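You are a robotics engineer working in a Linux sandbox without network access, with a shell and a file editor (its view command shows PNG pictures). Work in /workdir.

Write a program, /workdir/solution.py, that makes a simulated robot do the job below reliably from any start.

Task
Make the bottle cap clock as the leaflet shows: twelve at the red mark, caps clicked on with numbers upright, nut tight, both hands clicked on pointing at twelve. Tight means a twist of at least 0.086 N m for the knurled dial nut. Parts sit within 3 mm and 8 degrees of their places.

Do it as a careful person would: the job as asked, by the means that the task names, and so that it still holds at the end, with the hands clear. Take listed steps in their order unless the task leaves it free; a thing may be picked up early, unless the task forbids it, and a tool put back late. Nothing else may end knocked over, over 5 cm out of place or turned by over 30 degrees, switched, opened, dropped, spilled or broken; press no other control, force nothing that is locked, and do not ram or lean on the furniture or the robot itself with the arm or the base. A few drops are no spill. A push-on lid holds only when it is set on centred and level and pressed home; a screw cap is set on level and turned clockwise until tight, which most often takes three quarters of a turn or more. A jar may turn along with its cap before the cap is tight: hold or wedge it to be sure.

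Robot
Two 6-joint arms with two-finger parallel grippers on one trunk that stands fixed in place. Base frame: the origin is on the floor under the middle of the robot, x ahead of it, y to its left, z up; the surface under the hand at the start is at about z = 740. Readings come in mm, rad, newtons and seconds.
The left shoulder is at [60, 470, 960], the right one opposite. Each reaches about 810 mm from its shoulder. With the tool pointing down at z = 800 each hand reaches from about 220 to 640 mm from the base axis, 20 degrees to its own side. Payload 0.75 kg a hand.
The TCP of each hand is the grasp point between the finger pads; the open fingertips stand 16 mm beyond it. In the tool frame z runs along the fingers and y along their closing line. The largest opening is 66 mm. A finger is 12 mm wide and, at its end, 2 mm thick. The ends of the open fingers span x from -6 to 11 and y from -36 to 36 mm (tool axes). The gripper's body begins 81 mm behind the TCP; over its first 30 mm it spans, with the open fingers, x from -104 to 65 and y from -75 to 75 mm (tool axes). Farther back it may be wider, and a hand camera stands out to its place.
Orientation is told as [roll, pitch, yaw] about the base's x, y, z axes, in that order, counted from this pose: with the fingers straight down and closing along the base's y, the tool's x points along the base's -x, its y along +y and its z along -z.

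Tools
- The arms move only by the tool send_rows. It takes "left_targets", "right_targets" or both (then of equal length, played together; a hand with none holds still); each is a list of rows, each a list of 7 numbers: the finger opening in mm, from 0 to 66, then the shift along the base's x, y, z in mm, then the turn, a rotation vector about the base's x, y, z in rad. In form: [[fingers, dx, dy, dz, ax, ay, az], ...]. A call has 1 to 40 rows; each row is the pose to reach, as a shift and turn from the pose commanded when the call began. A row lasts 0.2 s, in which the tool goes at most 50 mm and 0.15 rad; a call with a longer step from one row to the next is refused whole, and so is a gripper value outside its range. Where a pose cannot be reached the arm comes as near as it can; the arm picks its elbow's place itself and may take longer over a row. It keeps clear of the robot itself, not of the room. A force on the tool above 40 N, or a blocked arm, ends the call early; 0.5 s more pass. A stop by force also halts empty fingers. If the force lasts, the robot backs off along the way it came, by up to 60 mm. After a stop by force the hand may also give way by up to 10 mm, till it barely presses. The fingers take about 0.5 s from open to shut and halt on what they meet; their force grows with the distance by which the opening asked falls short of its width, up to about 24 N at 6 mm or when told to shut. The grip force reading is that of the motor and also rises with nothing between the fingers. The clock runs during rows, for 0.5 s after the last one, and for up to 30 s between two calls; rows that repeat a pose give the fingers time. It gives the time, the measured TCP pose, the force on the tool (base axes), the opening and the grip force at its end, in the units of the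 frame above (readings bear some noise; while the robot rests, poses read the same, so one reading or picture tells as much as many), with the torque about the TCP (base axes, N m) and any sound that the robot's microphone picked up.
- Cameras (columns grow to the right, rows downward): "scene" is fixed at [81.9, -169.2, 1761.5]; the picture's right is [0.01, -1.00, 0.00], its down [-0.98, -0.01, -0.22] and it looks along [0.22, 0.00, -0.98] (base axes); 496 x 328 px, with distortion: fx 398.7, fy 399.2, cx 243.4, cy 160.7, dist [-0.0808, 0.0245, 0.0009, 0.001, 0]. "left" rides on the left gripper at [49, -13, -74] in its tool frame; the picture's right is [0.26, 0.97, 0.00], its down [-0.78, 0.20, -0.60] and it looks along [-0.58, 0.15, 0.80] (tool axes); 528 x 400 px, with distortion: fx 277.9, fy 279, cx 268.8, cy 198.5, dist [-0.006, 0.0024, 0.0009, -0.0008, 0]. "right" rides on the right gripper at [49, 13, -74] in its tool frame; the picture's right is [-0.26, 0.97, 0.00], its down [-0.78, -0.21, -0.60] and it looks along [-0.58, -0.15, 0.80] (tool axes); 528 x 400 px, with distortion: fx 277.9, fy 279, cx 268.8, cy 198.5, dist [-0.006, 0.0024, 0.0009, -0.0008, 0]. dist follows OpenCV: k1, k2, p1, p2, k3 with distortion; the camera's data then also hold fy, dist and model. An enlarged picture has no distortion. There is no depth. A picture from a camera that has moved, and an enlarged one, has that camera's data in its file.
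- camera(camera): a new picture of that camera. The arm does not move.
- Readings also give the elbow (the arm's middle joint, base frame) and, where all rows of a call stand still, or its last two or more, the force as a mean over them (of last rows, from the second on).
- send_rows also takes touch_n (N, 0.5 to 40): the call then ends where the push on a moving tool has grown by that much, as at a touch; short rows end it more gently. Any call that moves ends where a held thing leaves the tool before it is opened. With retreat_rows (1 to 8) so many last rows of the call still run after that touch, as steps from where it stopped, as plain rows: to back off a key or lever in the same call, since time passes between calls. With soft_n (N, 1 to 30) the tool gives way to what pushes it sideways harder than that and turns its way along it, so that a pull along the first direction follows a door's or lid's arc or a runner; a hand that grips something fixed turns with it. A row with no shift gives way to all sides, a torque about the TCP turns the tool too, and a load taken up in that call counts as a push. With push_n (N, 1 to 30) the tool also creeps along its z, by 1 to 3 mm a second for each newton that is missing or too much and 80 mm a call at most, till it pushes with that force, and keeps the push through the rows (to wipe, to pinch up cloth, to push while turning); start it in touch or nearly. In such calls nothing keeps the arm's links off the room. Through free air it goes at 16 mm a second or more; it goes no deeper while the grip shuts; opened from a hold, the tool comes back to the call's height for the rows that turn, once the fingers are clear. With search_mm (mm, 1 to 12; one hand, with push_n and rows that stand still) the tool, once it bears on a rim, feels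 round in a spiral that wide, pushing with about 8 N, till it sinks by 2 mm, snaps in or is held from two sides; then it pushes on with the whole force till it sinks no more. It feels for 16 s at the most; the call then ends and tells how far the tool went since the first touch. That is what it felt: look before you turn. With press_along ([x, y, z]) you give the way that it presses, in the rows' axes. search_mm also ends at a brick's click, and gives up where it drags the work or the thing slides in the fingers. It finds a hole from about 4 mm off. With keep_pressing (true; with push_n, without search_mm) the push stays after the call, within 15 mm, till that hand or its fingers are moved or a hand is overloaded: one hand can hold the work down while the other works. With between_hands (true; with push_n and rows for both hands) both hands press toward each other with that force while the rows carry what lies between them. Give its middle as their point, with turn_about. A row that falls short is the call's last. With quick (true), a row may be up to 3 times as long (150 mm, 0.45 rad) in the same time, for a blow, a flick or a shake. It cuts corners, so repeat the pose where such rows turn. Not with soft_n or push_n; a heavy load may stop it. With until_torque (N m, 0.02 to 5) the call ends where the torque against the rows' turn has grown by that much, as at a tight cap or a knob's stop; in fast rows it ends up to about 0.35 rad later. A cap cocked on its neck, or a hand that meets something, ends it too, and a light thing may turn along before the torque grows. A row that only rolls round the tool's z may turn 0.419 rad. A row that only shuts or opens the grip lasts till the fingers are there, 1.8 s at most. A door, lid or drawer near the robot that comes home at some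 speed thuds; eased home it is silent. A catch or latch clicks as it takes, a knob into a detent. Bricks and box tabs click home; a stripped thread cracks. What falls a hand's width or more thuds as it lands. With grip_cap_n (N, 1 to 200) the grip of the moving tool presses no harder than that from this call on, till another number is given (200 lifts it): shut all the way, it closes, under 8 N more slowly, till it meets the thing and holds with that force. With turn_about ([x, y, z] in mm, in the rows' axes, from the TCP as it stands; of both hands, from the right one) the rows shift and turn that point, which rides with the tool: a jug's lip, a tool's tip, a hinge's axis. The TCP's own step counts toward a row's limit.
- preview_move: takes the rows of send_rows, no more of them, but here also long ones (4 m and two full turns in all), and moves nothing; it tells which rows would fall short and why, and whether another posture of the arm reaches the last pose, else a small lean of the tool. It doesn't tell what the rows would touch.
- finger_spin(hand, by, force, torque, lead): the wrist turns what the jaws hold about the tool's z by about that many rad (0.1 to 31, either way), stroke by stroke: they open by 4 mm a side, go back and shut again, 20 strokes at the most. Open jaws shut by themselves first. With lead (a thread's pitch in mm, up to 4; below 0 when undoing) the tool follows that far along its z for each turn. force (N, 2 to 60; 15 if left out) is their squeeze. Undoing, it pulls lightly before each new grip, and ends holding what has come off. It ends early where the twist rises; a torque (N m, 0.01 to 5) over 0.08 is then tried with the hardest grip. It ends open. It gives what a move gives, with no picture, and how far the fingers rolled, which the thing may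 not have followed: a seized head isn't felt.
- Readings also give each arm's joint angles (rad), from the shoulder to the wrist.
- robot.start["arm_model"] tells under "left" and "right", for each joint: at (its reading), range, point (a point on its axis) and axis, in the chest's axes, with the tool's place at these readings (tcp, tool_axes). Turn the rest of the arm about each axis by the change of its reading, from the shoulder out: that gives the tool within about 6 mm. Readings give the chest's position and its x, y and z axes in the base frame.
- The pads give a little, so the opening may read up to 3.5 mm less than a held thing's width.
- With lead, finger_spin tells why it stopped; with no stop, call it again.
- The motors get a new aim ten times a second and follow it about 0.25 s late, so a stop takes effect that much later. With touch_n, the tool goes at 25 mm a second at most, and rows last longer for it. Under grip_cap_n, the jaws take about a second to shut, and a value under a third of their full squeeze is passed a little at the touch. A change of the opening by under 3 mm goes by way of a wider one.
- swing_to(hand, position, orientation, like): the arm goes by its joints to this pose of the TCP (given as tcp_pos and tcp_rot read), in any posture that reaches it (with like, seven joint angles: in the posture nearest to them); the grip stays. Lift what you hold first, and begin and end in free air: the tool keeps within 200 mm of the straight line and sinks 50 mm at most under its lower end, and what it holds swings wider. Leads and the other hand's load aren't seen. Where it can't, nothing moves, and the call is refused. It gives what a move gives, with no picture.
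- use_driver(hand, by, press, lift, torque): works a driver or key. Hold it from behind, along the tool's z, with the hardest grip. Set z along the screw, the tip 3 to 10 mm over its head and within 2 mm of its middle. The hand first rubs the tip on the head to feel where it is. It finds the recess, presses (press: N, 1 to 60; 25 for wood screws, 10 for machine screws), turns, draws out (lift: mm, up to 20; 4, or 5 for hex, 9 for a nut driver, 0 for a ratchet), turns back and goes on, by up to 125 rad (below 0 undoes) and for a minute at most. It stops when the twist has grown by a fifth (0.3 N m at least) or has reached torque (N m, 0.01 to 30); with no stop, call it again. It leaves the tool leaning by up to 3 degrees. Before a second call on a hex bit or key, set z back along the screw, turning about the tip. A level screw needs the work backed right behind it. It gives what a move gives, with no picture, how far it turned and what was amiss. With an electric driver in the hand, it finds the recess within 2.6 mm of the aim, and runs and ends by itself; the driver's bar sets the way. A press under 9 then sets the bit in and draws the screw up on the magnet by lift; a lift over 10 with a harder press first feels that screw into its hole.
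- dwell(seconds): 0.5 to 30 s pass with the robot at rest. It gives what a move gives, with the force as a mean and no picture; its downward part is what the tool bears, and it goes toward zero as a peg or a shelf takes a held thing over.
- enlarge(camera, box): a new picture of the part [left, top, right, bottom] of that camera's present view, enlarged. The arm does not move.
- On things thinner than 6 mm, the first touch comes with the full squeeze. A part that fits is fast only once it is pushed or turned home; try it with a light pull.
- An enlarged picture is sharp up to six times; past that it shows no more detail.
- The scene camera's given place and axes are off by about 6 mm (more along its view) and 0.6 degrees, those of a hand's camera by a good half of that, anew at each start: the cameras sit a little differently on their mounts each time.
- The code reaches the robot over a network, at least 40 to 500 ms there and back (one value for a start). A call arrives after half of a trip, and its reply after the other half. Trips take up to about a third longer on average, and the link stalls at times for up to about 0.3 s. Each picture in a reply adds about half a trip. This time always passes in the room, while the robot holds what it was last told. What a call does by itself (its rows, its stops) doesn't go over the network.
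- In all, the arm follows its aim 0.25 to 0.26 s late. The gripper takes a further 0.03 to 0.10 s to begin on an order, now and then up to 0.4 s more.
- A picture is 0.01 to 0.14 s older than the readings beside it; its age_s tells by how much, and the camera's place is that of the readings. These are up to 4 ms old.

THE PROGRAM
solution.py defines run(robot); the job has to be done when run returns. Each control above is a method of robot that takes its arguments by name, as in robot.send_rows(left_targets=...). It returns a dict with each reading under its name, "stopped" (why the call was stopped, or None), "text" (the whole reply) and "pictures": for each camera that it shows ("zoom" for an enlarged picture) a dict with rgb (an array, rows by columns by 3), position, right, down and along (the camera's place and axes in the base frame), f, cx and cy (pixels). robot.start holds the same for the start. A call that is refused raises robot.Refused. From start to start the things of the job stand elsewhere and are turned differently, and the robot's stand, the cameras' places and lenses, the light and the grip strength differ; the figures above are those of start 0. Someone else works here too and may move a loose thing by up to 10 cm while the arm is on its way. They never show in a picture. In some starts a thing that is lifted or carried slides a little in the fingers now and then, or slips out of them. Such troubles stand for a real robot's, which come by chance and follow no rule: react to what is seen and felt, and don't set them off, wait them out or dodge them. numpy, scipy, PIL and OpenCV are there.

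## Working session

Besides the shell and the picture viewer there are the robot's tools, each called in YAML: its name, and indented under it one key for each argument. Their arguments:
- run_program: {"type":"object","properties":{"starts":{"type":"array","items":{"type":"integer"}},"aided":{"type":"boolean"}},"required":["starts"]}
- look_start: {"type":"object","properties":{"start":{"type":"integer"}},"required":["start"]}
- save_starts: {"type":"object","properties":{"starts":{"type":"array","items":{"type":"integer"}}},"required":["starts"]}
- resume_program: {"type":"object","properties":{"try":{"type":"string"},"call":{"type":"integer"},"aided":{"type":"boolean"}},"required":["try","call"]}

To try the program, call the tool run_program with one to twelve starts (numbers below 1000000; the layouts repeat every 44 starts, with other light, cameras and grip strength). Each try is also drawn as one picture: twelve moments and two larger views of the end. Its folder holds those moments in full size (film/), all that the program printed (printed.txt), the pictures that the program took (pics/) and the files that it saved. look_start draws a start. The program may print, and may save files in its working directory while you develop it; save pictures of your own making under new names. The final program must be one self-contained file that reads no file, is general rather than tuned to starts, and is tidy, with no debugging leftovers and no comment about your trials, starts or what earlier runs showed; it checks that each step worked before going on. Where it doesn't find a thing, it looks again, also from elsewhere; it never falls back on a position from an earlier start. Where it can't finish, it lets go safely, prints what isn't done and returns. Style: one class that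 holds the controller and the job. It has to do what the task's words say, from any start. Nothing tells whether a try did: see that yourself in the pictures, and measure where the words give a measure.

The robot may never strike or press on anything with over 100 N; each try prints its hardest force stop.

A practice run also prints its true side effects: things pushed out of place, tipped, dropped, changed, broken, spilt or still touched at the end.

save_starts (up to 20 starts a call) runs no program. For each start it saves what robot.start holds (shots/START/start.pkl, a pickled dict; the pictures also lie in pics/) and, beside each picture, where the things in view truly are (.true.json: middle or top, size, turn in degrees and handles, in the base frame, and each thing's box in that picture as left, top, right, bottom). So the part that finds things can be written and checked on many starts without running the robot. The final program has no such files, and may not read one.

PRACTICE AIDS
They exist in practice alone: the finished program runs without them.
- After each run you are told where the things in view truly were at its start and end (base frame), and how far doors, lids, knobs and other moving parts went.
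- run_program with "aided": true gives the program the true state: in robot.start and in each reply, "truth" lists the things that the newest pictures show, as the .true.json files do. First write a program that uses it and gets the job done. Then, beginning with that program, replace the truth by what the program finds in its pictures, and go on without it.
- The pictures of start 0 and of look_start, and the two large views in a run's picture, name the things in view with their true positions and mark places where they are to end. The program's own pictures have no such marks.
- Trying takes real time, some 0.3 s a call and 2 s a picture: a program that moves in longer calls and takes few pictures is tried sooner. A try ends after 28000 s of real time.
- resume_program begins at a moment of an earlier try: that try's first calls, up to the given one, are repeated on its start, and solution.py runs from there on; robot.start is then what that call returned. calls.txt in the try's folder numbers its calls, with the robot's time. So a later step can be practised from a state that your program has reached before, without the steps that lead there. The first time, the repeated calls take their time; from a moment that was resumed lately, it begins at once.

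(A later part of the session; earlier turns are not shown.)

```bash
cd /workdir && grep -n "no longer between\|did not close well\|is not where it was\|cannot be brought\|Starting afresh\|has taken a twist" solution.py; grep -n "#" solution.py | cut -c1-150 | head -70
```

```text
915:                raise Setback(f"the {arm.part.name} is no longer between the fingers")
1438:                raise Setback(f"the {part.name} is not where it was")
1463:            raise Setback(f"the fingers did not close well on the {part.name}")
1531:                raise Setback(f"the {part.name} cannot be brought to its place with this grip")
1753:                raise Setback("the fingers did not close well on the nut")
1760:                print(f"The nut has taken a twist of {self.nut_twist:.3f} N m.")
1784:            raise Setback("the dial is not where it was")
1928:                print(f"Starting afresh, because {reason}.")
22:# ---------------------------------------------------------------- geometry
94:# -------------------------------------------------------------- kinematics
155:# ---------------------------------------------------------------- pictures
218:# An outline is a list of edges (points, outward normals, colour on the inner side). The colour
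219:# "line" stands for a thin dark stroke, "crease" for a step in brightness that may go either way.
356:# ---------------------------------------------------------------- the dial
461:# --------------------------------------------------------------- the parts
463:# The printed digits 0 to 9 as polygons in twentieths of a mm; holes follow after a slash.
501:FLIP = pose([0, 0, -6], turn([np.pi, 0, 0]))     # from a cap's top to its open side, and back
702:# ------------------------------------------------------------- the fingers
704:TIP_Z = 13.05                    # the fingertips' end, in the tool's frame
705:TIP_NEAR, TIP_FAR = 8.9, -1.0    # its corners toward the camera and away from it
706:TOUCH_Z = 14.5                   # where their pads end
760:# ------------------------------------------------------- controller and job
762:FIRST_LOOK = (440, -50, 775)                             # where the dial's face is looked for first
763:STIFFNESS = np.array([240, 240, 240, 70, 80, 40]) * 1e3  # N mm per rad
764:SAG = np.array([0, 9, 12, 70, 42, 0]) * 1e-3             # rad per unit of weight_on_joints
765:DEAD_BAND = np.array([5, 10, 6, 3.5, 3, 4.5]) * 1e-3     # friction, as an angle of the command
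767:HELD_UP = 14                                             # N that tell of something under the fingers
768:CLEAR = 40                                               # height over the face for moving about
769:VIEW_POINT = np.array([-14.0, 0, 105])                   # well in sight, in the tool's frame
771:EASY_REACH, UPRIGHT_REACH = 645, 570                     # from a shoulder, leaning a little or not at all
772:DIAL_LEEWAY = 85                                         # how far the dial may be drawn from its place
773:STAND_GAP = 125                                          # from its middle to what its feet must not meet
774:TABLE, MAT, POST_TOP = -35, -26, -12.5                   # table, board and a waiting part's top, from the face
775:MEETING = (400, 0, 960)                                  # where one hand passes a cap to the other
776:PRESS_OPENING = 9                                        # fingertips this far apart clear the pin
777:NUT_POINT = np.array([3, 0, TOUCH_Z])                    # the nut's axis between the fingertips
778:STROKE = 2.6                                             # the wrist rolls this far to either side
779:TIGHT, NUT_TWIST = 0.086, 0.125                          # N m: what is asked for, and what is aimed at
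780:FELT_TWIST = 0.05                                        # N m that stand out from the readings' noise
782:PLAYS = (9, 4.5)                                         # the fingers open so much wider than a part
783:TIME_LIMIT = 4500                                        # s, after which a setback ends the job
784:LIKENESS = {"cap": 0.6, "washer": 0.58, "nut": 0.58, "hand": 0.45}  # a match worth a closer look
786:# The estimate holds 18 errors an arm (joint zeros, sag under weight, camera mount) and the dial.
824:    # ---- readings and the arms' true poses
883:    # ---- moving
1026:    # ---- looking
1117:    # ---- finding the dial and the parts
1288:    # ---- choosing grips
1424:    # ---- handling a part
1799:    # ---- the job
1888:                part.pose = part.pose @ FLIP     # it has slid past the thread
1897:                part.pose = part.pose @ FLIP     # it does not catch this way up
```

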